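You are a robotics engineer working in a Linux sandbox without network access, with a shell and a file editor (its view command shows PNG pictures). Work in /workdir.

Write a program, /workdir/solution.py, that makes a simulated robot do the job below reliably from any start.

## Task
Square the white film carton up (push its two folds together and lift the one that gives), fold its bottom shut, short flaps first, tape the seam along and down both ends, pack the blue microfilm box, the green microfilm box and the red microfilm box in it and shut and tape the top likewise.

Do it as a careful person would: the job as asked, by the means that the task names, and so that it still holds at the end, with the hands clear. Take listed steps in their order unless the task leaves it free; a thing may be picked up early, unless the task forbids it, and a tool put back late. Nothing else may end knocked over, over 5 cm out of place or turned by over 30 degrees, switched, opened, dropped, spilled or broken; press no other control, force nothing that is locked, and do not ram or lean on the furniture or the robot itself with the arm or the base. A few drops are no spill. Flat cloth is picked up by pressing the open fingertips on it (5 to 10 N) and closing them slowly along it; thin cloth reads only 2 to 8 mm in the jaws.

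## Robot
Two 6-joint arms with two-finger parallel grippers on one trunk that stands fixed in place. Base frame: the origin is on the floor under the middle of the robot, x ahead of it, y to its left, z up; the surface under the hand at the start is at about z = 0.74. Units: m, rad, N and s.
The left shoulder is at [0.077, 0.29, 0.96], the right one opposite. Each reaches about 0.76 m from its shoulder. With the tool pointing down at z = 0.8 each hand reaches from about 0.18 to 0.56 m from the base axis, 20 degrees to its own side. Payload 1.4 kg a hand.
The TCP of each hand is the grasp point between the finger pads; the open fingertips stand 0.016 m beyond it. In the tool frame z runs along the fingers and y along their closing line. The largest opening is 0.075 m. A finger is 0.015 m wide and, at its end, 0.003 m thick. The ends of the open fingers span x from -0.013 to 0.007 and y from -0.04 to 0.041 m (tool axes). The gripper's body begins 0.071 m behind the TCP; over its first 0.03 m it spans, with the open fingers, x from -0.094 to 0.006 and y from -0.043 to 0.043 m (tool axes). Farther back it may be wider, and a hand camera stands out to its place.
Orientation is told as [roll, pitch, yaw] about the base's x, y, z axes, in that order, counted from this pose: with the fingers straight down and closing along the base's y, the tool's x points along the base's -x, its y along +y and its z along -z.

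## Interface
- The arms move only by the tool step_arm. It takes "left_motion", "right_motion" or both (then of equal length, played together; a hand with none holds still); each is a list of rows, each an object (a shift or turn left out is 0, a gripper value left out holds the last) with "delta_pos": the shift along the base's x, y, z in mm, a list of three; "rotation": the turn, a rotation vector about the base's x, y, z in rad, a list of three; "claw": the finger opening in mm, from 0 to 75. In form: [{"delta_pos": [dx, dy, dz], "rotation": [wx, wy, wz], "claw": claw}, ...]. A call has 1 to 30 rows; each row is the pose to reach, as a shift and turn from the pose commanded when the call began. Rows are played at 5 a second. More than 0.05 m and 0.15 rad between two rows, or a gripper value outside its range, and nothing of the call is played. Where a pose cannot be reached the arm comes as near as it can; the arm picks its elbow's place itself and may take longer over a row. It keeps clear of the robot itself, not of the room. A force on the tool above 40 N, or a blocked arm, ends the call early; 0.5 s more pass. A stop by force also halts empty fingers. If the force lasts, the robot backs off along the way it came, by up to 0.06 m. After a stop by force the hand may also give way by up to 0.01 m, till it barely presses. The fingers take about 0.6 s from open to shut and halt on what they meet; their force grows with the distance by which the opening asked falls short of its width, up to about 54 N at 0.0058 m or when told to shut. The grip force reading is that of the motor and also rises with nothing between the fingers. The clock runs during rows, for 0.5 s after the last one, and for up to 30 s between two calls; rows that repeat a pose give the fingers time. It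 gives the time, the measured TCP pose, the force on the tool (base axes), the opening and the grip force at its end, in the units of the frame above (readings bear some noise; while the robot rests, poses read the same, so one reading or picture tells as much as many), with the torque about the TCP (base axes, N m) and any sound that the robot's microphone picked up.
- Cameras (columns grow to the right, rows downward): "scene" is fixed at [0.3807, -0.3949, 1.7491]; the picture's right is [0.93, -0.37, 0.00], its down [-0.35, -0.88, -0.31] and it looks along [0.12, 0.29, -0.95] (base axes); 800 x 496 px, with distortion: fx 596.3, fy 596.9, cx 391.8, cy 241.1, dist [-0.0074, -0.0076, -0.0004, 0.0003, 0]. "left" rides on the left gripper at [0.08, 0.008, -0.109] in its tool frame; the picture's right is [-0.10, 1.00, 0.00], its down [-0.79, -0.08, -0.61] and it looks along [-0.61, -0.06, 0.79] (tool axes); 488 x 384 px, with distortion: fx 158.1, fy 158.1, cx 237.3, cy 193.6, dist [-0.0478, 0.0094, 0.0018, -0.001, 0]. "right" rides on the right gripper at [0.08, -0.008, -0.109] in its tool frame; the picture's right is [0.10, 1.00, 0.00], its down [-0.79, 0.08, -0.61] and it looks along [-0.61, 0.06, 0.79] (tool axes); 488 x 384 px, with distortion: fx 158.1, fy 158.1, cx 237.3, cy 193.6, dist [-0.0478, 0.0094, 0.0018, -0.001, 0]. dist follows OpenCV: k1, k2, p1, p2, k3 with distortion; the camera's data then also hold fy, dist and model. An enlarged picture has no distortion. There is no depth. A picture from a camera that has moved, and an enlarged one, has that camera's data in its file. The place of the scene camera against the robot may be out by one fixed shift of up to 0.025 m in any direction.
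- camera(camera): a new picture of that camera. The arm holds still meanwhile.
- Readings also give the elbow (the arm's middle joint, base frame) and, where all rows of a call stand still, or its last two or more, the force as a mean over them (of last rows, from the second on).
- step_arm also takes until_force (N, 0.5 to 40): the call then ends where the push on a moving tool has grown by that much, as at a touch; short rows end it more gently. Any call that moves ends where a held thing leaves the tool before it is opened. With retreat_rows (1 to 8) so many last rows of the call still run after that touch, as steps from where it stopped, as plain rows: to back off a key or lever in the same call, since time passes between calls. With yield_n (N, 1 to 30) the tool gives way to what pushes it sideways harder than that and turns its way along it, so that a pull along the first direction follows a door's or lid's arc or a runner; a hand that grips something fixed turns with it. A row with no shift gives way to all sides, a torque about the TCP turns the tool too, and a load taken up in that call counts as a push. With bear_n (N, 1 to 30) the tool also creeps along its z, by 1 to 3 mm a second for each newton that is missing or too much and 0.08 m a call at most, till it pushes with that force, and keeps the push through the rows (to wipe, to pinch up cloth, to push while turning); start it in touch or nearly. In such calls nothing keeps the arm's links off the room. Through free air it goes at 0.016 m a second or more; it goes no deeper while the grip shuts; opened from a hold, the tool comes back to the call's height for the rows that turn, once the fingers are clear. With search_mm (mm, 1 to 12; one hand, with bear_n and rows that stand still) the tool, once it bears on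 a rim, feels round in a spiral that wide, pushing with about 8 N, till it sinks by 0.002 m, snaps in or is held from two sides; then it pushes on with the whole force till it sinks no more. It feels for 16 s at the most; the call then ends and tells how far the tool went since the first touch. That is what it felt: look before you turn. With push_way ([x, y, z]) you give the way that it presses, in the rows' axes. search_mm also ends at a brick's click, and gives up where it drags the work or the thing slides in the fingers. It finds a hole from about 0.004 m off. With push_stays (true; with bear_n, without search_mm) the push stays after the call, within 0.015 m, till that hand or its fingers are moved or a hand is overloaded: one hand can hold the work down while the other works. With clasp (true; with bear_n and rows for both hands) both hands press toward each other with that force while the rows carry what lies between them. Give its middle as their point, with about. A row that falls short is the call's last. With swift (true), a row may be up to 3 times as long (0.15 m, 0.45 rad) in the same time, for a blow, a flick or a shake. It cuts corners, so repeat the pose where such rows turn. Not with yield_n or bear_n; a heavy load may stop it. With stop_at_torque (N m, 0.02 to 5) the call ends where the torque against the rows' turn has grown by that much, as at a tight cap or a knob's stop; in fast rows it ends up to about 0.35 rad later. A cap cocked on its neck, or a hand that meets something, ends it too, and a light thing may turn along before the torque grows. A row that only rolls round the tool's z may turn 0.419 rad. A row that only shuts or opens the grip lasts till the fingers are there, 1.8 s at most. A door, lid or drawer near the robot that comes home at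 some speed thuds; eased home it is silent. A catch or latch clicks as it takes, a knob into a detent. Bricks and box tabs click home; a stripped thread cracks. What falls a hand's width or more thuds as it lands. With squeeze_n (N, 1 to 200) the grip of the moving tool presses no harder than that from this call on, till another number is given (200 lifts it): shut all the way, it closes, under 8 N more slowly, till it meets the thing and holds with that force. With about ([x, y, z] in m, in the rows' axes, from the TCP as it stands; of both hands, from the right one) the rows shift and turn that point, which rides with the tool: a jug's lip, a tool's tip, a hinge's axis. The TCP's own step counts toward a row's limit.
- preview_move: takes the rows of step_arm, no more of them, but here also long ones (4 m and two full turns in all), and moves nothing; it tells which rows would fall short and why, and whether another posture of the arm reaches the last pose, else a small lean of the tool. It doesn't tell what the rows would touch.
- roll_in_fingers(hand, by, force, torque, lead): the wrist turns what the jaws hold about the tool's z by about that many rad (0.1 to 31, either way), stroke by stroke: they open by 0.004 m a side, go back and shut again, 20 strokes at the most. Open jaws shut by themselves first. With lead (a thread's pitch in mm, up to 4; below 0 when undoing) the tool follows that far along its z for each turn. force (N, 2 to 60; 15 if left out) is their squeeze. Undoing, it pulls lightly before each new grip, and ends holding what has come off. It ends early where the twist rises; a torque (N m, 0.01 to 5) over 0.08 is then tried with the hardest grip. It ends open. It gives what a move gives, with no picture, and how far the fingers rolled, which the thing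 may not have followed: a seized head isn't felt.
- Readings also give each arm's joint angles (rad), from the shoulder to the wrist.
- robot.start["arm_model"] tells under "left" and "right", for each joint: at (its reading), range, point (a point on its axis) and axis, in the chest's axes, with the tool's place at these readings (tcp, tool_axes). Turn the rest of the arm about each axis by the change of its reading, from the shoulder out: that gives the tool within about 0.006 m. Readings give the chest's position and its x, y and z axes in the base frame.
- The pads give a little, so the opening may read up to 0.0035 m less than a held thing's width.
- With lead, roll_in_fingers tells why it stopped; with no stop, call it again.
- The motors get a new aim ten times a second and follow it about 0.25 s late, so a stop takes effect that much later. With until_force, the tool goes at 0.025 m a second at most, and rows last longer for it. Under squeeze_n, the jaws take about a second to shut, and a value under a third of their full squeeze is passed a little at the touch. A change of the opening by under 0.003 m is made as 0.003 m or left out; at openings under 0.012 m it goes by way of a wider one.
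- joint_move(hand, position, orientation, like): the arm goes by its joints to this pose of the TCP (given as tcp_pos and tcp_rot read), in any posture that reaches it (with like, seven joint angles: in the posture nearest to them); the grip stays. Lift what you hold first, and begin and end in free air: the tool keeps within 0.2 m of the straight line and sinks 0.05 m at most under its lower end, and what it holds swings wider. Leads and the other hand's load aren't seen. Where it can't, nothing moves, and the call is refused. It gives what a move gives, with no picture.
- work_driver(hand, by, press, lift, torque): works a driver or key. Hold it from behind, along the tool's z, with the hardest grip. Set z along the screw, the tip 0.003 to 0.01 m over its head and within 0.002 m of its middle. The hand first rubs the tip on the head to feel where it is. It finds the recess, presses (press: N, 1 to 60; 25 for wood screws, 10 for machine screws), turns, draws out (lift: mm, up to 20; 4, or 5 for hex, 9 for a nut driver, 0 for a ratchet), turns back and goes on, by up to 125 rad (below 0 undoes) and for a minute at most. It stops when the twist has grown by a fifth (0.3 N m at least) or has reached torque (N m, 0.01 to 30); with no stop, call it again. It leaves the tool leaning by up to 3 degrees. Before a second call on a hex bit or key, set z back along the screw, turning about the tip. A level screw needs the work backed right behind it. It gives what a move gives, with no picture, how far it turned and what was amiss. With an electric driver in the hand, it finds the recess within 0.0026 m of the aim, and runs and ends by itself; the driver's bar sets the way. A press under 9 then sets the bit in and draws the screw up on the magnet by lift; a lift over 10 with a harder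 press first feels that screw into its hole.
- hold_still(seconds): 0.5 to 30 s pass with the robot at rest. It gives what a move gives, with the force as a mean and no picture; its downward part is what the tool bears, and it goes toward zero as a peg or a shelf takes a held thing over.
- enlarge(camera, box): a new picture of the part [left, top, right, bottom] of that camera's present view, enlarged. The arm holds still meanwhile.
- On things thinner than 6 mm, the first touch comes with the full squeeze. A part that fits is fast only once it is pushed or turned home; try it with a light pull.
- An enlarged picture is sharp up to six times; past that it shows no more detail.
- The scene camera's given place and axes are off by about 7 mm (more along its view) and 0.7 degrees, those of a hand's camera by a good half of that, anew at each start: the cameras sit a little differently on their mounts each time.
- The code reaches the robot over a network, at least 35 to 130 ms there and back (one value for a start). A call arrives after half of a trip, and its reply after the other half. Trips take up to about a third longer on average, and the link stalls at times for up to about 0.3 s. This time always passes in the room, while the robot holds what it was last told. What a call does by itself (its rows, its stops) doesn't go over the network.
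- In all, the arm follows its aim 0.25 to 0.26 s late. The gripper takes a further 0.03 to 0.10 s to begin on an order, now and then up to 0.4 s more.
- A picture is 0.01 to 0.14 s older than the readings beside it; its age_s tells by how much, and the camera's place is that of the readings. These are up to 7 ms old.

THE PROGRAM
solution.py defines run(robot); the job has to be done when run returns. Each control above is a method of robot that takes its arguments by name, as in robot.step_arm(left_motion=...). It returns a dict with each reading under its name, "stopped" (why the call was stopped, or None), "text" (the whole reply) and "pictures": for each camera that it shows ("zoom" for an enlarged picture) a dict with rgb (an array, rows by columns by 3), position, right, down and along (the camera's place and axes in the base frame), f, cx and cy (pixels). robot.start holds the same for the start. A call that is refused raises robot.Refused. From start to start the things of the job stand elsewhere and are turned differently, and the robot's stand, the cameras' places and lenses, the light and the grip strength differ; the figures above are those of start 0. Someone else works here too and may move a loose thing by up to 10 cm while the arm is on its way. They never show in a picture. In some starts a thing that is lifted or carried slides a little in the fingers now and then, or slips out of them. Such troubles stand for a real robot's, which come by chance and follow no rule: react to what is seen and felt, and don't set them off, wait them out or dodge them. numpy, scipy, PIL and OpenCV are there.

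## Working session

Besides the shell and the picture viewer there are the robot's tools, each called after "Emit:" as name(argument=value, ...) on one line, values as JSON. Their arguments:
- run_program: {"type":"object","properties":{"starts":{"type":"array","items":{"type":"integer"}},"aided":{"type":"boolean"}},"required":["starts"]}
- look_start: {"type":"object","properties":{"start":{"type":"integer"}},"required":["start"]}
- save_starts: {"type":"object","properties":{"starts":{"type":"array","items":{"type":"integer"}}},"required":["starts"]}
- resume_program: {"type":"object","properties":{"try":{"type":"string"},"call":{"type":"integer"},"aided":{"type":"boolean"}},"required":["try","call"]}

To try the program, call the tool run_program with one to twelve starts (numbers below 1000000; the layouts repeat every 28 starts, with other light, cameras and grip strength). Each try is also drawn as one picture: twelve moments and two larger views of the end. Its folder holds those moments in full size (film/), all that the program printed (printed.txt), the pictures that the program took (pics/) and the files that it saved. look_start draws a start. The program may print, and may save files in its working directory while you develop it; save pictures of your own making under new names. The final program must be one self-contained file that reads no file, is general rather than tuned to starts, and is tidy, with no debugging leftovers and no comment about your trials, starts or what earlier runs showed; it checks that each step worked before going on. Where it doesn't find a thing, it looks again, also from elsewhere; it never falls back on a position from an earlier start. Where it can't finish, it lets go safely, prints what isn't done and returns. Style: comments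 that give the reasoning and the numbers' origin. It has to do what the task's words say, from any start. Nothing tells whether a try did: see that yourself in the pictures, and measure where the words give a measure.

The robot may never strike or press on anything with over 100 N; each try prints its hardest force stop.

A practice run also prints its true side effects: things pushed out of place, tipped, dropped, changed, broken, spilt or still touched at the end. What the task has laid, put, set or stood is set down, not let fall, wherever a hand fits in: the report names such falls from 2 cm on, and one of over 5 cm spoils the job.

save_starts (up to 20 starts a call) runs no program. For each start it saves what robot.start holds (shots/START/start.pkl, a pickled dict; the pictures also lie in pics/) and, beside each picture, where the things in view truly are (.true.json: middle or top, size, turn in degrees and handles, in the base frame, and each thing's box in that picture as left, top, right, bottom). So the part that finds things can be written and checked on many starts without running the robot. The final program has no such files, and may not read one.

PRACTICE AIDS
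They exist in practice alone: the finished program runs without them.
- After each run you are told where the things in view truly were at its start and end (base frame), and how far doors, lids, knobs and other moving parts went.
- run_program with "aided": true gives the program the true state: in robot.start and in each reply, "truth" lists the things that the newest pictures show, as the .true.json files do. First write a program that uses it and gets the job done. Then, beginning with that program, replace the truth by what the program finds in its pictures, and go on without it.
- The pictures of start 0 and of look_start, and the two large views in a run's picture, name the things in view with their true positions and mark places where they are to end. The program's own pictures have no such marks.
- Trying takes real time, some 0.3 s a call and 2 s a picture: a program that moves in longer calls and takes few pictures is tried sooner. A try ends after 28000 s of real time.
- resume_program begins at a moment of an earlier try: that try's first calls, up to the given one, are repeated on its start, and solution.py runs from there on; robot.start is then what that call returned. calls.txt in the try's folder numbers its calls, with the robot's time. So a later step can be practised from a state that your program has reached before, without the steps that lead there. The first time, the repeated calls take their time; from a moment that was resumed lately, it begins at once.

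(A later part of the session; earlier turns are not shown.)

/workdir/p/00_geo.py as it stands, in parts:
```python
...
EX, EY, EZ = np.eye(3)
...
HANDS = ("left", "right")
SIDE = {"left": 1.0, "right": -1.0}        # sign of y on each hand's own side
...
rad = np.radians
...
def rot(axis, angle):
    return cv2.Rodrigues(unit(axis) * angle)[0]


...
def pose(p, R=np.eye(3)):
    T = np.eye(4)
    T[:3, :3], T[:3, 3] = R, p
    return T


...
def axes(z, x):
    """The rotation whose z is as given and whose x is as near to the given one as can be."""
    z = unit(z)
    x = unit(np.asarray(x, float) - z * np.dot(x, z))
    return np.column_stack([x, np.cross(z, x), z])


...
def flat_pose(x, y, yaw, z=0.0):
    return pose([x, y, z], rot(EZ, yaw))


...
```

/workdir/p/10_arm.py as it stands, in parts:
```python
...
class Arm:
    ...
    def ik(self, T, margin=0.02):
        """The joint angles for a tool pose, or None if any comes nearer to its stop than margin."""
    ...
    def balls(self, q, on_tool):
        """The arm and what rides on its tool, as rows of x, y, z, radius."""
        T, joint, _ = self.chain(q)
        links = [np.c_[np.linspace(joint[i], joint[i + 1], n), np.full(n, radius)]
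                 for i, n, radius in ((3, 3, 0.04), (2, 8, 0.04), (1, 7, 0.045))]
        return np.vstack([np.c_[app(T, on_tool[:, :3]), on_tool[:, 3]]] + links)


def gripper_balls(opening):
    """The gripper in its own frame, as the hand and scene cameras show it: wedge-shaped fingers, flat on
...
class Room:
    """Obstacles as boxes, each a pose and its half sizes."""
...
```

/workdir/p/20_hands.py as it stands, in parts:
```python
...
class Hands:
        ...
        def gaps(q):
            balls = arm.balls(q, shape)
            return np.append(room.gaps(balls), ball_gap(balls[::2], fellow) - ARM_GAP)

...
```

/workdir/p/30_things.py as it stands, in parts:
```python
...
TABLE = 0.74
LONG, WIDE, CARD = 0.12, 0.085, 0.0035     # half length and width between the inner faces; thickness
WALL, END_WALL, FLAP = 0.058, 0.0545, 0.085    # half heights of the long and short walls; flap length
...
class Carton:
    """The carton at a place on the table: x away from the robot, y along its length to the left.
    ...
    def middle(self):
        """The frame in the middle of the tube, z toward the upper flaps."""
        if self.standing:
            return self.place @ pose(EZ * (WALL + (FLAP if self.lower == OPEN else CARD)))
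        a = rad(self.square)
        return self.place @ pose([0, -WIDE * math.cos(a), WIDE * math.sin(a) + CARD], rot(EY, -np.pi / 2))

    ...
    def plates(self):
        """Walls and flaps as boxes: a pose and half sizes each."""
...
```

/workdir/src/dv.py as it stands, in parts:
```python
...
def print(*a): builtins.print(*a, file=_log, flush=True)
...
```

```bash
cd /workdir && cat mk.py d/run.py d/spy.py d/base.py d/cl.py dev.py lg.sh ov.py tr.py; ls runs | tail -20
```

```text
# usage: mk.py [final] [files...]   dev build unless 'final'; RES="run step" resumes
import sys,glob,os,pickle,base64,zlib,py_compile
a=sys.argv[1:]; os.chdir('/workdir')
src=''.join(open(f).read() for f in sorted(glob.glob('p/*.py')))
if a[:1]==['final']:
    src=''.join(l for l in src.splitlines(True) if not l.rstrip().endswith('#D'))
else:
    src+=open('d/spy.py').read()
    res={}
    for item in filter(None,os.environ.get('RES','').split(';')):
        r,k=item.split(); d=glob.glob('runs/%s*'%r)[0]
        f=open(d+'/steps.pkl','rb'); S=[]
        try:
            while 1: S.append(pickle.load(f))
        except EOFError: pass
        s=[s for s in S if s['step']==int(k)][0]
        calls=[l.split() for l in open(d+'/calls.txt')]
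        n,t=max((int(c[0]),float(c[1])) for c in calls if c[0].isdigit() and float(c[1])<=s['t']+0.051 and c[3] in('step_arm','hold_still'))
        print('resume',os.path.basename(d),'call',n,s['name'],s['t'],t); res[t]=base64.b64encode(zlib.compress(pickle.dumps(s)))
    src+='\nRESUME = %r\nOPT = %s\n'%(res,os.environ.get('OPT','{}'))
    src+=''.join(open(f).read() for f in a or ['d/run.py'])
open('solution.py','w').write(src); py_compile.compile('solution.py',doraise=True)
def truth_line(robot):
    T = robot.truth; o = ''
    if 'carton' in T:
        t = T['carton']; o += 'C %s yaw %s tilt %s' % (t['centre'], t['yaw'], t['tilt'])
        o += ''.join(' %s=%.0f' % (n.split()[1][:2] + n.split()[2][0], t['now']) for n, t in sorted(T.items()) if 'now' in t and abs(t['now']) > 2.5 and n not in ('carton back wall', 'carton right wall'))
    for n, t in T.items():
        if 'box' in n or 'gun' in n: o += ' | %s %s %.0f%s' % (n[0] if 'box' in n else 'G', t['centre'], t['yaw'], ' TILT %s' % t['tilt'] if t['tilt'] else '')
    return o
def run(robot):
    first = 0
    resumed = robot.start['time_s'] > 1
    if resumed:
        rec = pickle.loads(zlib.decompress(base64.b64decode(RESUME[min(RESUME, key=lambda t: abs(t - robot.start['time_s']))]))); first = rec['step']
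        robot.start = {**rec['start'], **robot.start, 'pictures': rec['start']['pictures']}
    robot = Spy(robot); job = Job(robot); robot.job = job
    start = {k: v for k, v in robot.start.items() if k not in ('pictures', 'text', 'truth')}
    start['pictures'] = {'scene': {'position': robot.start['pictures']['scene']['position']}}
    if resumed: restore(job, rec['snapshot'])
    f = open('steps.pkl', 'wb')
    for k, (name, step) in enumerate(job.steps()):
        if k < first or k > OPT.get('until', 99): continue
        pickle.dump(dict(step=k, name=name, t=robot.t, snapshot=job.snapshot(), start=start), f); f.flush()
        robot.tag = name; log('== %d %s t=%.0f cpu=%.0f' % (k, name, robot.t, _time.process_time()))
        try:
            ok = job.attempt(name, step) if OPT.get('retry') else (step(), True)[1]
        except Exception:
            log(traceback.format_exc()); ok = False; builtins.print('FAIL', k, name, traceback.format_exc().splitlines()[-1])
        log('   ', truth_line(robot))
        if not ok:
            for c in ('scene', 'left', 'right'): robot.camera(camera=c)
            break
    else:
        k = OPT.get('until', 98) + 1
        pickle.dump(dict(step=k, name='next', t=robot.t, snapshot=job.snapshot(), start=start), f); f.flush()
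        builtins.print('ok t=%.0f' % robot.t)


# ================================================================ development harness (not part of the final file)
import builtins, pickle, base64, zlib, traceback, time as _time
np.set_printoptions(precision=3, suppress=True, linewidth=220)
_log = open('log.txt', 'w')
def log(*a): builtins.print(*a, file=_log, flush=True)
class Spy:
    def __init__(s, robot):
        s.r = robot; s.Refused = robot.Refused; s.start = robot.start; s.truth = {}; s.tag = ''; s.f = open('calls.pkl', 'wb'); s.job = None; s.t = robot.start['time_s']
        s.note('start', {}, robot.start)
    def note(s, name, kw, r):
        s.t = r.get('time_s', s.t)
        for t in r.get('truth', []): s.truth[t['name'].replace('white film ', '')] = t
        q = {k: v for k, v in r.items() if k not in ('pictures', 'text')}
        q['pictures'] = {c: {k: v for k, v in p.items() if k != 'rgb'} for c, p in r.get('pictures', {}).items()}
        b = s.job.snapshot() if s.job is not None and name in ('camera', 'enlarge') else None
        pickle.dump(dict(name=name, kw={k: v for k, v in kw.items() if 'motion' not in k}, reply=q, tag=s.tag, belief=b), s.f); s.f.flush()
        for l in r.get('text', '').split('\n'):
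            if 'heard' in l: log('      %.1f' % s.t, l[:100])
        if r.get('stopped'): log('      %.1f STOP' % s.t, r['stopped'][:150])
    def dev_gun(s, G, top):
        t = s.truth.get('red tape gun')
        if t: log('    gun true-believed', app(inv(top), t['centre']) - app(inv(top), G[:3, 3]), t)
    def __getattr__(s, name):
        def f(**kw):
            r = getattr(s.r, name)(**kw); s.note(name, kw, r); return r
        return f
def snapshot(job):
    def plain(v): return ('Carton', vars(v).copy()) if isinstance(v, Carton) else v
    return pickle.dumps({k: plain(v) for k, v in vars(job).items() if k not in ('robot', 'arm', 'reply') and not k.startswith('_')})
def restore(job, blob):
    for k, v in pickle.loads(blob).items(): setattr(job, k, Carton(**v[1]) if isinstance(v, tuple) and len(v) == 2 and isinstance(v[0], str) and v[0] == 'Carton' else v)
Hands.snapshot = snapshot
def resume(robot):
    rec = pickle.loads(zlib.decompress(base64.b64decode(RESUME[min(RESUME, key=lambda t: abs(t - robot.start['time_s']))])))
    robot.start = {**rec['start'], **robot.start, 'pictures': rec['start']['pictures']}
    robot = Spy(robot); b = Job(robot); robot.job = b; restore(b, rec['snapshot']); return b
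def state(b, tag, cams=('scene',)):
    for c in cams: b.robot.camera(camera=c)
    T = b.robot.truth
    log(tag, 'L', app(b.at('left'), TIP), 'R', app(b.at('right'), TIP), b.reply['left_ft_force'], b.reply['right_ft_force'],
        *['%s%s' % (n.split()[1][0], T[n]['centre']) + ('=%.0f' % T[n]['now']) for n in ('carton left wall', 'carton right wall') if n in T], 'tilt', T['carton']['tilt'], T['carton']['yaw'])
def cl(side, slant, pitch, r=None):
    s, p = np.radians((slant, pitch)); z = rot(EY, p) @ [math.cos(s), -side * math.sin(s), 0]
    return tip_pose(np.zeros(3), axes(z, -side * EY if r is None else rot(EY, rad(r)) @ -EX), (0.005 if r is None else 0.002, 0, 0.016))
def run(robot):
    b = resume(robot); carton = b.carton
    def walls():
        b.robot.camera(camera='scene'); T = b.robot.truth
        return np.array([T['carton left wall']['centre'], T['carton right wall']['centre']]), T['carton left wall']['now']
    b.travel('right', tip_pose([0.455, -0.31, 0.765], np.eye(3) @ cl(-1, 50, 65, 10)[:3, :3]), 0.0, margin=0.012); R = cl(-1, 50, 65, 10)[:3, :3]
    b.move('right', [tip_pose([0.455, -0.30, 0.757], R), tip_pose([0.455, -0.18, 0.757], R), tip_pose([0.455, -0.22, 0.77], R)], step=0.012)
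    b.carton.place = moved(b.carton.place, [0, 0.095, 0])
    L = (72, 70)
    for R in ((82, 40, 0), (78, 40), (72, 40), (65, 40), (58, 40), (50, 40), (72, 80, 0), (65, 80, 0), (58, 80, 0), (65, 10), (55, 10), (78, 40)):
        W, a = walls(); m = W.mean(0) + [-0.009, -0.004, 0]; d = W[0] - W[1]
        axle = flat_pose(m[0], m[1], math.atan2(-d[0], d[1]), TABLE) @ pose([0, 0, 0.09])
        def tips(back, up=0, press=0): return [b.pushing(h, axle @ pose(SIDE[h] * (LONG + CARD + back) * EY + up * EZ * (h == 'right')) @ cl(SIDE[h], *c), -SIDE[h] * press * axle[:3, 1]) for h, c in zip(HANDS, (L, R))]
        try:
            for hand, T in zip(HANDS, tips(0.02)): b.travel(hand, T, 0.0, margin=0.008)
            b.go(*tips(0.003), step=0.005); b.go(*tips(0.002, 0, 6), step=0.003, rest=2)
            W0, a0 = walls(); z0 = np.array([b.at(h)[2, 3] for h in HANDS])
            b.go(*tips(0.002, 0.02, 6), step=0.005, rest=3)
            W1, a1 = walls(); z1 = np.array([b.at(h)[2, 3] for h in HANDS])
            log(R, 'angle', a, a0, a1, 'tips up', z1 - z0, 'walls up', (W1 - W0)[:, 2], 'span %.4f' % (app(b.at('left'), TIP) - app(b.at('right'), TIP))[1], b.reply['left_ft_force'], b.reply['right_ft_force'], W0[1])
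            b.go(*tips(0.002, 0, 6), step=0.005); b.go(*tips(0.02), step=0.008)
        except Failed as e: log(L, R, e)
import json,pickle,glob,os,sys,time,itertools
from PIL import Image
for f in sorted(glob.glob('/workdir/p/*.py')): exec(compile(open(f).read(),f,'exec'))
if os.path.exists('/workdir/v/a.jpg'): os.remove('/workdir/v/a.jpg')
np.set_printoptions(precision=3, suppress=True, linewidth=220)
def loadpic(path):
    path=path.replace('.png','')
    p=json.load(open(path+'.json')); p['rgb']=np.array(Image.open(path+'.png').convert('RGB')); return p
def start(s): return pickle.load(open(f'/workdir/shots/{s}/start.pkl','rb'))
def last(n=0): return sorted(glob.glob('/workdir/runs/*'),key=os.path.getmtime)[-1-n]
def mont(ims,out,cols=3,w=None,labels=None):
    ims=[np.array(Image.open(i).convert('RGB')) if isinstance(i,str) else i for i in ims]
    w=w or ims[0].shape[1]
    ims=[cv2.resize(i,(w,int(i.shape[0]*w/i.shape[1])),interpolation=cv2.INTER_AREA if w<i.shape[1] else cv2.INTER_CUBIC) for i in ims]
    h=max(i.shape[0] for i in ims); R=(len(ims)+cols-1)//cols
    W=np.zeros((R*h,cols*w,3),np.uint8)
    for k,i in enumerate(ims):
        if i.ndim==2: i=np.dstack([i]*3)
        i=i.copy()
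        if labels: cv2.putText(i,str(labels[k]),(3,14),0,0.5,(255,255,0),1)
        W[k//cols*h:k//cols*h+i.shape[0],k%cols*w:k%cols*w+w]=i
    Image.fromarray(W).save('/workdir/v/'+out,quality=90)
S6=start(6); A={h:Arm(S6,h) for h in HANDS}
def calls(d):
    """all logged calls of a run folder, pictures lazily attached as ['file']"""
    f=open(d+'/calls.pkl','rb'); L=[]
    try:
        while 1: L.append(pickle.load(f))
    except Exception: pass
    F=sorted([p for p in glob.glob(d+'/pics/*.png') if int(os.path.basename(p).split('_')[0])],key=lambda p:int(os.path.basename(p).split('_')[0]))
    C=[c for c in L if c['name'] in ('camera','enlarge')]
    for c,p in zip(C[::-1],F[::-1]): c['file']=p
    T={}; R={}
    for c in L:
        R={**R,**c['reply']}; c['reply']={**R,'truth':c['reply'].get('truth',[])}
        T=dict(T); T.update({t['name'].replace('white film ',''):t for t in c['reply'].get('truth',[])}); c['truth']=T
    return L
def tool(r,h): return pose(r[h+'_tcp_pos'],Rotation.from_euler('xyz',r[h+'_tcp_rot']).as_matrix()@DOWN)
def undist(p): return cv2.undistort(p['rgb'],np.array([[p['f'],0,p['cx']],[0,p.get('fy',p['f']),p['cy']],[0,0,1]]),np.array(p.get('dist',np.zeros(5)),float))
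def draw(im,v,parts,col=(255,255,0),k=1):
    for q in parts: cv2.polylines(im,[cv2.convexHull(np.int32(16*((np.clip(v.px(q),-2000,2000)+0.5)*k-0.5)))],True,col,1,cv2.LINE_AA,4)
    return im
PAL={'table':(60,110,160),'white':(255,255,255),'blue':(0,0,255),'green':(0,255,0),'red':(255,0,0),'orange':(255,160,0)}
def classes(v):
    im=np.zeros(v.shape+(3,),np.uint8)
    for n,c in PAL.items(): im[v.colour[n]]=c
    im[~v.open]//=2
    return im
def log(*a): print(*a)
def job_at(c,s=6):
    class R: pass
    r=R(); r.start=start(s); b=Job(r); b.reply=c['reply']
    for k,v in pickle.loads(c['belief']).items(): setattr(b,k,Carton(**v[1]) if isinstance(v,tuple) and len(v)==2 and isinstance(v[0],str) and v[0]=='Carton' else v)
    return b
def rundir(r): return sorted(glob.glob('/workdir/runs/%s*'%r))[0]
def pics(r,tag=''): return [c for c in calls(rundir(r)) if 'file' in c and tag in c['tag']]
def overlay(c):
    b=job_at(c); p=loadpic(c['file']); v=View(p,b.fix if 'scene' in c['file'] else np.eye(4),b.bare); im=undist(p)
    if b.carton is not None: draw(im,v,carton_parts(b.carton),(255,0,0))
    return im
# usage: lg.sh [run-prefix] [from-pattern]
if [ -z "$1" ]; then p=$(ls -d /workdir/runs/* | tail -1 | cut -d_ -f1); else p=/workdir/runs/$1; fi
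for d in $p*; do echo "##### $(basename $d)"; if [ -n "$2" ]; then sed -n "/$2/,\$p" $d/log.txt; else cat $d/log.txt; fi | grep -v '^  File\|^    [a-z]*\.[a-z_]*(\|\^\^\|~~\|Traceback\|^    raise\|^    ok = \|^$' | cut -c1-260; done
# ov.py run tag [cols] [w] [idx...] : the pictures of a step; env O=1 draws the believed carton
exec(open('dev.py').read())
a=sys.argv[1:]; P=pics(a[0],a[1]); idx=[int(x) for x in a[4:]] or range(len(P))
print([(i,os.path.basename(c['file'])[:-4]) for i,c in enumerate(P)])
ims=[overlay(P[i]) if os.environ.get('O') else loadpic(P[i]['file'])['rgb'] for i in idx]
if os.environ.get('B'):
    l,t,r,b=map(int,os.environ['B'].split(',')); ims=[im[t:b,l:r] if im.shape[1]==800 else im for im in ims]
mont(ims,'a.jpg',int(a[2]) if a[2:] else 2,int(a[3]) if a[3:] else 700,[os.path.basename(P[i]['file'])[:-4] for i in idx])
# tr.py run tag : calls of a step with tip positions and carton truth
exec(open('dev.py').read())
for c in calls(rundir(sys.argv[1])):
    if sys.argv[2] in c['tag']:
        r=c['reply']; T={t['name'].replace('white film ',''):t for t in r['truth']}
        o='%.1f %s'%(r['time_s'],c['name'][:4])
        if c['name']!='camera': o+=' L%s R%s F %s %s'%(*[app(tool(r,h),TIP) for h in HANDS],r['left_ft_force'],r['right_ft_force'])
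        else: o+=' '+' '.join('%s %s y%.0f t%.0f'%(n[7:] or 'C',t['centre'],t['yaw'],t['tilt']) for n,t in T.items() if n in('carton','carton left wall','carton right wall') and 'yaw' in t)+''.join(' %s=%.0f'%(n.split()[1][:2]+n.split()[2][0],t['now']) for n,t in T.items() if 'now' in t and abs(t['now'])>2.5)
        print(o)
051_start23
051_start25
051_start3
052_start0
052_start3
053_start0
053_start3
054_start0
054_start3
055_start3
056_start3
057_start3
058_start3
059_start3
060_start3
061_start3
062_start3
063_start3
064_start3
065_start3
```

```bash
cd /workdir && cat > t5.py <<'E'
exec(open('dev.py').read())
def mid(xl,xs,y,yaw,phi,low):
    a=rad(phi); h=low*math.sin(a)+(WIDE+CARD)*math.cos(a)
    return flat_pose(xl+(xs-xl)*phi/90,y,rad(yaw),TABLE+h+0.006)@pose([0,0,0],rot(EY,a))
for low in (WALL+FLAP,WALL+CARD):
 for xl,xs in ((0.44,0.43),(0.535,0.475)):
  for y,yaw in ((-0.16,0),):
    print('low',low,'x',xl,xs,y,yaw)
    for h in HANDS:
        o=[]
        for phi in (0,15,30,45,60,75,90):
            M=mid(xl,xs,y,yaw,phi,low); ok=[]
            for th in range(-30,131,5):
                T=M@pose([-0.115,SIDE[h]*(LONG+CARD/2),0],rot(EY,rad(th-phi))@axes(EX,EZ))
                if A[h].ik(T,0.1) is not None: ok.append(th)
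            o.append('%d:%s'%(phi,(min(ok),max(ok)) if ok else None))
        print('  ',h,*o)
E
python3 t5.py
```

```text
low 0.14300000000000002 x 0.44 0.43 -0.16 0
   left 0:None 15:None 30:None 45:None 60:None 75:None 90:None
   right 0:None 15:None 30:None 45:None 60:None 75:None 90:None
low 0.14300000000000002 x 0.535 0.475 -0.16 0
   left 0:None 15:None 30:None 45:None 60:None 75:None 90:None
   right 0:None 15:None 30:None 45:None 60:None 75:None 90:None
low 0.061500000000000006 x 0.44 0.43 -0.16 0
   left 0:None 15:None 30:None 45:None 60:None 75:None 90:None
   right 0:None 15:None 30:None 45:None 60:None 75:None 90:None
low 0.061500000000000006 x 0.535 0.475 -0.16 0
   left 0:None 15:None 30:None 45:None 60:None 75:None 90:None
   right 0:None 15:None 30:None 45:None 60:None 75:None 90:None
```

```bash
cd /workdir && cat > t5.py <<'E'
exec(open('dev.py').read())
def mid(xl,xs,y,yaw,phi,low):
    a=rad(phi); h=low*math.sin(a)+(WIDE+CARD)*math.cos(a)
    return flat_pose(xl+(xs-xl)*phi/90,y,rad(yaw),TABLE+h+0.006)@pose([0,0,0],rot(EY,a))
C=Carton(np.eye(4)); M0=C.middle()
for low in (WALL+FLAP,WALL+CARD):
 for xl,xs in ((0.44,0.43),(0.535,0.475)):
  for y,yaw,dz in ((-0.16,0,0),(-0.16,0,0.03),(-0.16,0,-0.03)):
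    print('low',low,'x',xl,xs,y,yaw,dz)
    for h in HANDS:
        o=[]
        for phi in (0,15,30,45,60,75,90):
            M=mid(xl,xs,y,yaw,phi,low); ok=[];ok2=[]
            X=M@pose([0,0,-WIDE-CARD])
            room=Room({**{k:(X@T,hf) for k,(T,hf) in C.plates().items() if k in('flap 0 1','flap 2 1')},"table": (pose([0.7, 0, TABLE - 0.05]), (0.54, 1, 0.05))})
            for th in range(-30,131,5):
                T=M@pose([-0.118,SIDE[h]*(LONG+CARD/2),dz],rot(EY,rad(th-phi))@axes(EX,-EZ))
                q=A[h].ik(T,0.1)
                if q is not None:
                    ok.append(th)
                    if room.gaps(A[h].balls(q,gripper_balls(0.02))).min()>0.008: ok2.append(th)
            o.append('%d:%s%s'%(phi,(min(ok),max(ok)) if ok else None,[min(ok2),max(ok2)] if ok2 else None))
        print('  ',h,*o)
E
python3 t5.py
```

```text
low 0.14300000000000002 x 0.44 0.43 -0.16 0 0
   left 0:(5, 105)[10, 10] 15:(0, 95)[0, 25] 30:(0, 80)[0, 40] 45:(-5, 70)[-5, 55] 60:(-5, 65)[0, 65] 75:(-5, 60)[15, 60] 90:(-10, 60)[30, 60]
   right 0:(45, 125)None 15:(30, 110)None 30:(20, 100)[20, 40] 45:(10, 90)[10, 55] 60:(0, 85)[0, 70] 75:(-5, 80)[15, 80] 90:(-10, 80)[30, 80]
low 0.14300000000000002 x 0.44 0.43 -0.16 0 0.03
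   left 0:(5, 100)None 15:(0, 85)[0, 15] 30:(0, 75)[0, 30] 45:(-5, 65)[10, 45] 60:(-10, 60)[25, 60] 75:(-10, 55)[40, 55] 90:(-10, 55)[55, 55]
   right 0:(40, 120)None 15:(25, 105)None 30:(10, 95)[10, 30] 45:(0, 85)[10, 45] 60:(-5, 80)[25, 60] 75:(-10, 75)[40, 75] 90:(-5, 80)[55, 80]
low 0.14300000000000002 x 0.44 0.43 -0.16 0 -0.03
   left 0:(5, 110)None 15:(5, 100)[5, 30] 30:(0, 90)[0, 45] 45:(0, 80)[0, 60] 60:(-5, 70)[10, 70] 75:(-5, 65)[25, 65] 90:(-5, 65)[40, 65]
   right 0:(45, 130)None 15:(40, 120)None 30:(25, 105)[25, 45] 45:(15, 95)[15, 60] 60:(5, 90)[10, 75] 75:(0, 85)[25, 85] 90:(0, 85)[40, 85]
low 0.14300000000000002 x 0.535 0.475 -0.16 0 0
   left 0:(5, 85)[10, 10] 15:(0, 80)[0, 25] 30:(-5, 70)[-5, 40] 45:(-5, 65)[-5, 55] 60:(-10, 55)[0, 55] 75:(-10, 55)[15, 55] 90:(-10, 50)[30, 50]
   right 0:(20, 110)None 15:(15, 100)[15, 25] 30:(5, 90)[5, 40] 45:(-5, 85)[-5, 55] 60:(-10, 80)[0, 70] 75:(-10, 75)[15, 75] 90:(-10, 75)[30, 75]
low 0.14300000000000002 x 0.535 0.475 -0.16 0 0.03
   left 0:(0, 85)[0, 0] 15:(0, 75)[0, 15] 30:(-5, 65)[-5, 30] 45:(-10, 55)[10, 45] 60:(-10, 50)[25, 50] 75:(-10, 45)[40, 45] 90:(-10, 45)None
   right 0:(15, 105)None 15:(10, 95)[10, 15] 30:(-5, 85)[-5, 30] 45:(-10, 80)[10, 45] 60:(-10, 75)[25, 60] 75:(-10, 70)[40, 70] 90:(-10, 75)[55, 75]
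low 0.14300000000000002 x 0.535 0.475 -0.16 0 -0.03
   left 0:(5, 90)None 15:(0, 85)[0, 30] 30:(0, 80)[0, 45] 45:(-5, 70)[-5, 60] 60:(-5, 65)[10, 65] 75:(-10, 60)[25, 60] 90:(-10, 55)[40, 55]
   right 0:(25, 110)None 15:(20, 105)[20, 30] 30:(15, 100)[15, 45] 45:(5, 90)[5, 60] 60:(0, 85)[10, 75] 75:(-10, 80)[25, 80] 90:(-5, 80)[40, 80]
low 0.061500000000000006 x 0.44 0.43 -0.16 0 0
   left 0:(5, 105)[10, 10] 15:(5, 100)[5, 25] 30:(0, 90)[0, 40] 45:(0, 85)[0, 55] 60:(0, 80)[0, 70] 75:(0, 75)[15, 75] 90:(0, 75)[30, 75]
   right 0:(45, 125)None 15:(35, 115)None 30:(30, 110)[30, 40] 45:(20, 100)[20, 55] 60:(15, 95)[15, 70] 75:(10, 95)[15, 85] 90:(5, 95)[30, 95]
low 0.061500000000000006 x 0.44 0.43 -0.16 0 0.03
   left 0:(5, 100)None 15:(0, 90)[0, 15] 30:(0, 85)[0, 30] 45:(0, 75)[10, 45] 60:(-5, 70)[25, 60] 75:(-5, 70)[40, 70] 90:(-5, 65)[55, 65]
   right 0:(40, 120)None 15:(30, 110)None 30:(20, 100)[20, 30] 45:(15, 95)[15, 45] 60:(10, 90)[25, 60] 75:(0, 90)[40, 75] 90:(5, 90)[55, 90]
low 0.061500000000000006 x 0.44 0.43 -0.16 0 -0.03
   left 0:(5, 110)None 15:(5, 105)[5, 30] 30:(5, 95)[5, 45] 45:(0, 90)[0, 60] 60:(0, 85)[10, 75] 75:(0, 80)[25, 80] 90:(0, 80)[40, 80]
   right 0:(45, 130)None 15:(40, 125)None 30:(35, 115)[35, 45] 45:(30, 110)[30, 60] 60:(20, 105)[20, 75] 75:(20, 100)[25, 90] 90:(15, 100)[40, 100]
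low 0.061500000000000006 x 0.535 0.475 -0.16 0 0
   left 0:(5, 85)[10, 10] 15:(0, 85)[0, 25] 30:(0, 80)[0, 40] 45:(-5, 75)[-5, 55] 60:(-5, 70)[0, 70] 75:(-5, 65)[15, 65] 90:(-5, 65)[30, 65]
   right 0:(20, 110)None 15:(15, 105)[15, 25] 30:(10, 100)[10, 40] 45:(5, 95)[5, 55] 60:(0, 90)[0, 70] 75:(0, 90)[15, 85] 90:(5, 90)[30, 90]
low 0.061500000000000006 x 0.535 0.475 -0.16 0 0.03
   left 0:(0, 85)[0, 0] 15:(0, 75)[0, 15] 30:(-5, 70)[-5, 30] 45:(-5, 65)[10, 45] 60:(-5, 60)[25, 60] 75:(-5, 60)[40, 60] 90:(-5, 60)[55, 60]
   right 0:(15, 105)None 15:(10, 100)[10, 15] 30:(5, 95)[5, 30] 45:(0, 90)[10, 45] 60:(0, 85)[25, 60] 75:(0, 85)[40, 75] 90:(5, 85)[55, 85]
low 0.061500000000000006 x 0.535 0.475 -0.16 0 -0.03
   left 0:(5, 90)None 15:(5, 85)[5, 30] 30:(0, 85)[0, 45] 45:(0, 80)[0, 60] 60:(0, 75)[10, 75] 75:(-5, 70)[25, 70] 90:(-5, 70)[40, 70]
   right 0:(25, 110)None 15:(20, 110)[20, 30] 30:(20, 105)[20, 45] 45:(15, 100)[15, 60] 60:(10, 95)[10, 75] 75:(5, 95)[25, 90] 90:(5, 90)[40, 90]
```

```bash
cd /workdir && cat > t5.py <<'E'
exec(open('dev.py').read())
def mid(xl,xs,y,yaw,phi,low):
    a=rad(phi); h=low*math.sin(a)+(WIDE+CARD)*math.cos(a)
    return flat_pose(xl+(xs-xl)*phi/90,y,rad(yaw),TABLE+h+0.006)@pose([0,0,0],rot(EY,a))
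C=Carton(np.eye(4)); M0=C.middle()
for low in (WALL+FLAP,):
 for xl,xs in ((0.445,0.43),(0.535,0.475)):
  for y,yaw,dz in ((-0.16,0,-0.02),(-0.08,0,-0.02),(-0.04,0,-0.02),(0,0,-0.02),(0,0,0),(-0.16,10,-0.02)):
    print('low',low,'x',xl,xs,y,yaw,dz)
    for h in HANDS:
        o=[]
        for phi in (0,15,30,45,60,75,90):
            M=mid(xl,xs,y,yaw,phi,low); ok=[];ok2=[]
            X=M@pose([0,0,-WIDE-CARD])
            room=Room({**{k:(X@T,hf) for k,(T,hf) in C.plates().items() if k in('flap 0 1','flap 2 1')},"table": (pose([0.7, 0, TABLE - 0.05]), (0.54, 1, 0.05))})
            for th in range(-30,131,5):
                T=M@pose([-0.128,SIDE[h]*(LONG+CARD/2),dz],rot(EY,rad(th-phi))@axes(EX,-EZ))
                q=A[h].ik(T,0.1)
                if q is not None:
                    ok.append(th)
                    if room.gaps(A[h].balls(q,gripper_balls(0.02))).min()>0.005: ok2.append(th)
            o.append('%d:%s%s'%(phi,(min(ok),max(ok)) if ok else None,[min(ok2),max(ok2)] if ok2 else None))
        print('  ',h,*o)
print(A['right'].lo,A['right'].hi)
E
python3 t5.py; cat d/fr.py
```

```text
low 0.14300000000000002 x 0.445 0.43 -0.16 0 -0.02
   left 0:(5, 110)[20, 20] 15:(5, 100)[5, 35] 30:(0, 85)[0, 50] 45:(0, 75)[0, 65] 60:(-5, 65)[-5, 65] 75:(-5, 60)[5, 60] 90:(-5, 60)[20, 60]
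   right 0:(45, 130)None 15:(35, 115)[35, 35] 30:(25, 105)[25, 50] 45:(10, 90)[10, 65] 60:(5, 85)[5, 80] 75:(0, 80)[5, 80] 90:(-5, 80)[20, 80]
low 0.14300000000000002 x 0.445 0.43 -0.08 0 -0.02
   left 0:(10, 115)[20, 20] 15:(5, 110)[5, 35] 30:(0, 95)[0, 50] 45:(0, 85)[0, 65] 60:(-5, 75)[-5, 75] 75:(-5, 70)[5, 70] 90:(-5, 70)[20, 70]
   right 0:(40, 125)None 15:(30, 115)[30, 35] 30:(20, 105)[20, 50] 45:(10, 90)[10, 65] 60:(0, 85)[0, 80] 75:(-5, 80)[5, 80] 90:(-10, 80)[20, 80]
low 0.14300000000000002 x 0.445 0.43 -0.04 0 -0.02
   left 0:(15, 120)[20, 20] 15:(5, 110)[5, 35] 30:(0, 100)[0, 50] 45:(0, 85)[0, 65] 60:(-5, 80)[-5, 80] 75:(-5, 75)[5, 75] 90:(-5, 75)[20, 75]
   right 0:(30, 125)None 15:(20, 115)[20, 35] 30:(15, 100)[15, 50] 45:(5, 90)[5, 65] 60:(-5, 85)[-5, 80] 75:(-10, 80)[5, 80] 90:(-10, 80)[20, 80]
low 0.14300000000000002 x 0.445 0.43 0 0 -0.02
   left 0:(15, 125)[20, 20] 15:(10, 115)[10, 35] 30:(5, 100)[5, 50] 45:(0, 90)[0, 65] 60:(-5, 80)[-5, 80] 75:(-5, 75)[5, 75] 90:(-5, 75)[20, 75]
   right 0:(15, 125)[20, 20] 15:(10, 115)[10, 35] 30:(5, 100)[5, 50] 45:(0, 90)[0, 65] 60:(-5, 80)[-5, 80] 75:(-5, 75)[5, 75] 90:(-5, 75)[20, 75]
low 0.14300000000000002 x 0.445 0.43 0 0 0
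   left 0:(15, 120)[15, 15] 15:(5, 110)[5, 30] 30:(0, 95)[0, 45] 45:(-5, 85)[-5, 60] 60:(-5, 80)[-5, 75] 75:(-10, 75)[5, 75] 90:(-5, 75)[20, 75]
   right 0:(15, 120)[15, 15] 15:(5, 110)[5, 30] 30:(0, 95)[0, 45] 45:(-5, 85)[-5, 60] 60:(-5, 80)[-5, 75] 75:(-10, 75)[5, 75] 90:(-5, 75)[20, 75]
low 0.14300000000000002 x 0.445 0.43 -0.16 10 -0.02
   left 0:(10, 115)[20, 20] 15:(10, 105)[10, 35] 30:(10, 85)[10, 50] 45:(10, 70)[10, 65] 60:(5, 60)[5, 60] 75:(0, 55)[5, 55] 90:(-5, 55)[20, 55]
   right 0:(40, 125)None 15:(30, 115)[30, 35] 30:(20, 100)[20, 50] 45:(10, 90)[10, 65] 60:(0, 85)[0, 80] 75:(-5, 80)[5, 80] 90:(-10, 80)[20, 80]
low 0.14300000000000002 x 0.535 0.475 -0.16 0 -0.02
   left 0:(5, 90)[20, 20] 15:(0, 85)[0, 35] 30:(0, 75)[0, 50] 45:(-5, 65)[-5, 65] 60:(-5, 60)[-5, 60] 75:(-10, 55)[5, 55] 90:(-10, 55)[20, 55]
   right 0:(25, 110)None 15:(20, 105)[20, 35] 30:(15, 95)[15, 50] 45:(5, 85)[5, 65] 60:(-5, 80)[-5, 80] 75:(-10, 75)[5, 75] 90:(-10, 75)[20, 75]
low 0.14300000000000002 x 0.535 0.475 -0.08 0 -0.02
   left 0:(10, 100)[20, 20] 15:(5, 95)[5, 35] 30:(0, 85)[0, 50] 45:(-5, 75)[-5, 65] 60:(-5, 70)[-5, 70] 75:(-10, 65)[5, 65] 90:(-10, 65)[20, 65]
   right 0:(20, 110)[20, 20] 15:(10, 105)[10, 35] 30:(5, 95)[5, 50] 45:(-5, 85)[-5, 65] 60:(-10, 80)[-10, 80] 75:(-10, 75)[5, 75] 90:(-10, 75)[20, 75]
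low 0.14300000000000002 x 0.535 0.475 -0.04 0 -0.02
   left 0:(15, 105)[20, 20] 15:(5, 100)[5, 35] 30:(0, 90)[0, 50] 45:(-5, 80)[-5, 65] 60:(-5, 75)[-5, 75] 75:(-10, 70)[5, 70] 90:(-10, 70)[20, 70]
   right 0:(20, 110)[20, 20] 15:(10, 105)[10, 35] 30:(5, 95)[5, 50] 45:(-5, 85)[-5, 65] 60:(-5, 80)[-5, 80] 75:(-10, 75)[5, 75] 90:(-10, 75)[20, 75]
low 0.14300000000000002 x 0.535 0.475 0 0 -0.02
   left 0:(15, 105)[20, 20] 15:(10, 100)[10, 35] 30:(0, 90)[0, 50] 45:(-5, 85)[-5, 65] 60:(-5, 75)[-5, 75] 75:(-10, 75)[5, 75] 90:(-10, 70)[20, 70]
   right 0:(15, 105)[20, 20] 15:(10, 100)[10, 35] 30:(0, 90)[0, 50] 45:(-5, 85)[-5, 65] 60:(-5, 75)[-5, 75] 75:(-10, 75)[5, 75] 90:(-10, 70)[20, 70]
low 0.14300000000000002 x 0.535 0.475 0 0 0
   left 0:(15, 105)[15, 15] 15:(5, 95)[5, 30] 30:(0, 90)[0, 45] 45:(-5, 80)[-5, 60] 60:(-10, 75)[-10, 75] 75:(-10, 70)[5, 70] 90:(-10, 70)[20, 70]
   right 0:(15, 105)[15, 15] 15:(5, 95)[5, 30] 30:(0, 90)[0, 45] 45:(-5, 80)[-5, 60] 60:(-10, 75)[-10, 75] 75:(-10, 70)[5, 70] 90:(-10, 70)[20, 70]
low 0.14300000000000002 x 0.535 0.475 -0.16 10 -0.02
   left 0:(0, 90)[20, 20] 15:(0, 85)[0, 35] 30:(0, 75)[0, 50] 45:(0, 60)[0, 60] 60:(-5, 55)[-5, 55] 75:(-5, 50)[5, 50] 90:(-5, 50)[20, 50]
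   right 0:(20, 110)[20, 20] 15:(10, 100)[10, 35] 30:(5, 95)[5, 50] 45:(-5, 85)[-5, 65] 60:(-10, 80)[-10, 80] 75:(-10, 75)[5, 75] 90:(-10, 75)[20, 75]
[-2.583 -1.536  0.035 -1.536  0.035 -2.059] [3.019 2.059 3.054 1.536 3.107 2.059]
def run(robot):
    b = resume(robot); robot = b.robot
    def where():
        robot.camera(camera='scene'); T = robot.truth
        return np.array(T['carton inside'].get('top', T['carton inside'].get('centre')))
    P = app(b.carton.place, [-0.03, 0.07, 0.011]); sg = 1; b.carton = replace(b.carton); p0 = where()
    for ax, degs in (('y', (0, 20, 26, 30, 34, 38, 44, -10, -20, -28, -36)), ('x', (10, 16, 22, 28, 36, -10, -16, -22, -28))):
        for d in degs:
            if ax == 'y': R = rot(EY, -rad(abs(d))) @ DOWN
            else: R = rot(EY, -rad(abs(d))) @ DOWN @ rot(EZ, np.sign(d) * np.pi / 2)
            if ax == 'y' and d < 0: R = rot(EZ, rad(-40)) @ rot(EY, -rad(abs(d))) @ DOWN @ rot(EZ, np.pi)
            if ax == 'y' and d < 0: R = rot(EZ, rad(50)) @ rot(EY, rad(abs(d))) @ DOWN
            else: R = rot(EZ, rad(-45)) @ R
            T = tip_pose(P, R); way = sg * EY; sg = -sg
            try:
                b.travel('left', raised(T, 0.03), 0.0, margin=0.012)
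                b.move('left', T, step=0.01)
                b.move('left', b.pushing('left', raised(T, -0.003), -5 * EZ), step=0.005, rest=2)
                t0 = app(b.at('left'), TIP)
                b.move('left', moved(b.aim['left'], way * 0.03), step=0.005, rest=3)
                t1 = app(b.at('left'), TIP); f1 = b.reply['left_ft_force']; Z = b.at('left')[:3, 2]
                b.move('left', raised(b.at('left'), 0.03), step=0.01)
                p1 = where()
                log(ax, d, 'read tilt %.0f' % np.degrees(np.arccos(-Z[2])), 'z %.4f' % (t0[2] - TABLE), 'tip %.4f' % np.dot(t1 - t0, way), 'carton %.4f' % np.dot(p1 - p0, way), f1); p0 = p1
            except Failed as e: log(ax, d, e)
```

```bash
cd /workdir && RES="054_start0 6" OPT="{'until':8}" python3 mk.py
```

```text
resume 054_start0 call 108 lining it up 261.3 261.3
```

Emit:
resume_program(try="054_start0", call=108, aided=true)

```text
start 0: the program ran to its end; ended at 413 s after 72 calls; force stops 0; side effects: film carton front bottom is still touched; film tape gun is still touched; picture: runs/066_start0/film.png
truly, at the start (base frame, m): blue microfilm box middle [0.567, 0.081, 0.789], turned -43.0 degrees; white film carton inside top [0.431, -0.14, 0.828], turned -84.0 degrees; green microfilm box middle [0.513, 0.218, 0.789], turned -129.0 degrees; red microfilm box middle [0.404, 0.153, 0.789], turned 63.0 degrees; white film carton left bottom flap middle [0.382, -0.11, 0.749], turned to 0.0 degrees (shut 90.0, open 0.0); white film carton front bottom flap middle [0.382, -0.146, 0.742], turned to 0.0 degrees (shut 90.0, open 0.0); white film carton left wall middle [0.479, -0.1, 0.749], turned to 2.0 degrees (shut 90.0, open 0.0); white film carton back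 bottom flap middle [0.4, -0.314, 0.752], turned to 0.0 degrees (shut 90.0, open 0.0); white film carton back wall middle [0.5, -0.304, 0.752], turned to 178.0 degrees (shut 90.0, open 0.0); white film carton left top flap middle [0.576, -0.09, 0.749], turned to 0.0 degrees (shut 90.0, open 0.0); white film carton front top flap middle [0.583, -0.124, 0.742], turned to 0.0 degrees (shut 90.0, open 0.0); white film carton back top flap middle [0.601, -0.293, 0.752], turned to 0.0 degrees (shut 90.0, open 0.0)
truly, at the end (base frame, m): white film carton middle [0.395, -0.138, 0.88], turned -103.0 degrees; blue microfilm box middle [0.515, 0.351, 0.789], turned 86.0 degrees; white film carton inside top [0.478, -0.158, 0.934], turned -103.0 degrees; red microfilm box middle [0.421, 0.344, 0.789], turned 86.0 degrees; red tape gun middle [0.405, -0.431, 0.983], turned 80.0 degrees; white film carton left bottom flap middle [0.498, -0.079, 0.937], turned to 88.8 degrees (shut 90.0, open 0.0); white film carton front bottom flap middle [0.396, -0.138, 0.981], turned to 4.3 degrees (shut 90.0, open 0.0); white film carton left wall middle [0.508, -0.037, 0.882], turned to 91.9 degrees (shut 90.0, open 0.0); white film carton back bottom flap middle [0.53, -0.164, 0.968], turned to 51.3 degrees (shut 90.0, open 0.0); white film carton right bottom flap middle [0.459, -0.231, 0.939], turned to 85.9 degrees (shut 90.0, open 0.0); white film carton left top flap middle [0.51, -0.037, 0.784], turned to -0.0 degrees (shut 90.0, open 0.0); white film carton front top flap middle [0.382, -0.135, 0.781], turned to -20.1 degrees (shut 90.0, open 0.0); white film carton back wall middle [0.565, -0.173, 0.884], turned to 88.1 degrees (shut 90.0, open 0.0); white film carton right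 wall middle [0.452, -0.274, 0.882], turned to 91.9 degrees (shut 90.0, open 0.0); white film carton right top flap middle [0.454, -0.275, 0.784], turned to 0.0 degrees (shut 90.0, open 0.0)
truly, parts that move: white film carton left bottom flap turns from 90 (shut) to 0 (open) degrees: 0 at the start, 0 to 109.4 on the way, 88.8 at the end; white film carton front bottom flap turns from 90 (shut) to 0 (open) degrees: 0 at the start, -0.5 to 6.6 on the way, 4.3 at the end; white film carton left wall turns from 90 (shut) to 0 (open) degrees: 2 at the start, 2 to 132.1 on the way, 91.9 at the end; white film carton back bottom flap turns from 90 (shut) to 0 (open) degrees: 0 at the start, -0.1 to 90.3 on the way, 51.3 at the end; white film carton back wall turns from 90 (shut) to 0 (open) degrees: 178 at the start, 47.9 to 178 on the way, 88.1 at the end; white film carton left top flap turns from 90 (shut) to 0 (open) degrees: 0 at the start, 0 to 0 on the way, -0 at the end; white film carton front top flap turns from 90 (shut) to 0 (open) degrees: 0 at the start, -20.1 to 1.8 on the way, -20.1 at the end; white film carton back top flap turns from 90 (shut) to 0 (open) degrees: 0 at the start, 0 to 7.7 on the way, 6 at the end
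FAIL 8 taping the bottom <run_path>.Failed: the table is not in view
```

```bash
cd /workdir && sh lg.sh && python3 tr.py 066 "folding" | cut -c1-230
```

```text
##### 066_start0
== 6 lining it up t=261 cpu=0
    check 0.001 0.01 55
    flap 0.0028
    carton [ 0.431 -0.155 -0.018] 90.0 True 0.74 0.0
    check 0.0 0.0 0
    flap 0.0028
    carton [ 0.427 -0.153  0.012] 90.0 True 0.74 0.01
    C [0.344, -0.152, 0.884] yaw -88.0 tilt 90 lew=88 | b [0.515, 0.351, 0.789] 86 | g [0.343, 0.347, 0.789] -92 | r [0.421, 0.344, 0.789] 86 | G [0.36, -0.655, 0.769] 35
== 7 folding the bottom shut t=313 cpu=2
    check 0.0 0.0 0
    carton [ 0.426 -0.143  0.012] 90.0 True 0.78 0.0
    check 0.003 0.01 316
    flap 0.0032
    anchor [ 0.044 -0.063  0.005]
    holder [-0.019  0.092  0.004]
    carton [ 0.475 -0.156 -0.238] 90.0 True 0.64 0.24
    holder [-0.076  0.085  0.005]
    C [0.395, -0.138, 0.88] yaw -103.0 tilt 89 bab=52 bat=6 frb=4 frt=-20 leb=89 lew=92 rib=86 | b [0.515, 0.351, 0.789] 86 | g [0.343, 0.347, 0.789] -92 | r [0.421, 0.344, 0.789] 86 | G [0.36, -0.655, 0.769] 35
== 8 taping the bottom t=396 cpu=3
    take gun [ 0.36  -0.66   0.611] [ 0.356 -0.661  0.628]
    width 0.0217
    return View(picture, self.fix if camera == "scene" else np.eye(4), self.bare)
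<run_path>.Failed: the table is not in view
    C [0.395, -0.138, 0.88] yaw -103.0 tilt 89 bab=51 bat=6 frb=4 frt=-20 leb=89 lew=92 rib=86 | b [0.515, 0.351, 0.789] 86 | g [0.343, 0.347, 0.789] -92 | r [0.421, 0.344, 0.789] 86 | G [0.405, -0.431, 0.984] 80 TILT 88
319.6 step L[0.438 0.038 0.986] R[ 0.417 -0.316  0.922] F [0.9, 0.9, -0.8] [0.7, 0.6, 0.1]
320.8 step L[ 0.424 -0.001  0.99 ] R[ 0.417 -0.316  0.922] F [-1.4, 0.4, -3.7] [-1.1, 0.8, 0.0]
323.4 step L[ 0.424 -0.001  0.99 ] R[ 0.428 -0.303  0.99 ] F [-1.5, 0.1, -0.2] [5.1, -4.2, 0.8]
323.4 came C [0.344, -0.152, 0.884] y-88 t90 lew=88 riw=88 baw=92
326.8 step L[ 0.433 -0.099  0.931] R[ 0.435 -0.214  0.933] F [-3.9, 3.2, 2.0] [2.5, -2.1, 4.9]
339.3 hold L[ 0.432 -0.098  0.931] R[ 0.434 -0.213  0.932] F [-0.5, -0.6, 2.8] [0.4, 0.1, 4.8]
341.3 step L[ 0.426 -0.073  0.983] R[ 0.427 -0.235  0.984] F [4.5, -3.8, 1.4] [-3.0, 1.5, -1.8]
342.2 step L[ 0.426 -0.065  1.038] R[ 0.43  -0.239  1.036] F [0.2, -0.1, -1.4] [-1.4, 1.4, -0.6]
345.9 step L[ 0.426 -0.065  1.038] R[ 0.214 -0.457  1.005] F [-0.3, 1.0, -2.1] [0.3, -0.2, -0.6]
345.9 came C [0.343, -0.143, 0.884] y-88 t90 leb=65 lew=88 rib=65 baw=92 riw=88
350.5 step L[0.512 0.002 1.008] R[ 0.214 -0.457  1.005] F [5.1, -0.8, 0.9] [0.2, -0.1, -0.8]
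355.1 step L[0.512 0.002 1.007] R[ 0.39  -0.072  1.023] F [0.4, 0.4, 0.3] [-1.1, -0.1, 1.2]
355.1 came C [0.343, -0.143, 0.884] y-88 t90 leb=65 lew=88 rib=65 baw=92 riw=88
357.9 step L[0.512 0.002 1.007] R[ 0.392 -0.07   0.946] F [0.5, 0.1, 0.5] [-0.7, -0.2, 5.1]
359.9 step L[ 0.511 -0.053  0.99 ] R[ 0.392 -0.07   0.946] F [-4.6, 2.8, 0.0] [-0.5, 0.8, 4.7]
362.5 step L[ 0.51  -0.054  0.989] R[ 0.393 -0.07   0.947] F [-2.6, 2.0, -0.2] [-1.2, 0.6, 4.2]
363.6 hold L[ 0.51  -0.054  0.989] R[ 0.393 -0.07   0.947] F [-2.1, 0.8, 0.0] [-0.7, 0.2, 4.7]
365.9 step L[ 0.481 -0.054  0.981] R[ 0.392 -0.069  0.947] F [5.4, -2.5, 0.9] [-0.8, 0.4, 4.3]
367.5 step L[ 0.481 -0.054  0.98 ] R[ 0.391 -0.073  1.035] F [2.5, -1.7, 1.4] [-0.6, 0.4, -1.4]
369.0 step L[ 0.469 -0.055  0.968] R[ 0.391 -0.073  1.035] F [0.1, 1.0, 4.9] [-0.2, -0.2, -0.2]
370.6 step L[ 0.469 -0.056  0.967] R[ 0.478 -0.203  0.985] F [-0.7, 1.2, 3.5] [-5.3, 0.7, -1.7]
372.0 step L[ 0.469 -0.055  0.966] R[ 0.473 -0.204  0.963] F [0.0, 1.9, 2.6] [0.9, -1.9, 9.0]
373.3 step L[ 0.468 -0.054  0.965] R[ 0.473 -0.204  0.963] F [-0.1, 0.5, 2.0] [2.7, -1.1, 7.7]
375.1 step L[0.449 0.    0.972] R[ 0.473 -0.203  0.963] F [2.6, -2.0, -0.2] [1.6, -2.1, 6.7]
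377.4 step L[0.449 0.001 0.972] R[ 0.471 -0.205  0.946] F [2.3, -0.7, -0.5] [-0.1, -0.5, 17.1]
382.9 step L[ 0.344 -0.059  1.052] R[ 0.471 -0.205  0.946] F [-3.6, 6.5, -4.6] [-1.2, -0.5, 16.9]
384.3 step L[ 0.342 -0.059  1.012] R[ 0.471 -0.205  0.946] F [4.0, -5.2, 3.2] [-0.7, -1.2, 16.6]
389.8 step L[ 0.406 -0.052  0.945] R[ 0.488 -0.211  0.946] F [-8.4, 6.6, 28.1] [4.0, 0.7, 9.4]
392.0 step L[ 0.421 -0.055  0.946] R[ 0.468 -0.204  0.994] F [-3.4, 2.2, 23.0] [-5.3, 0.4, -2.3]
396.2 step L[ 0.421 -0.055  0.946] R[ 0.217 -0.455  1.006] F [-3.6, 3.5, 24.0] [2.7, -1.8, 1.2]
396.2 came C [0.395, -0.138, 0.88] y-103 t89 leb=89 frb=4 lew=92 bab=52 rib=86 frt=-20 baw=88 riw=92 bat=6
```

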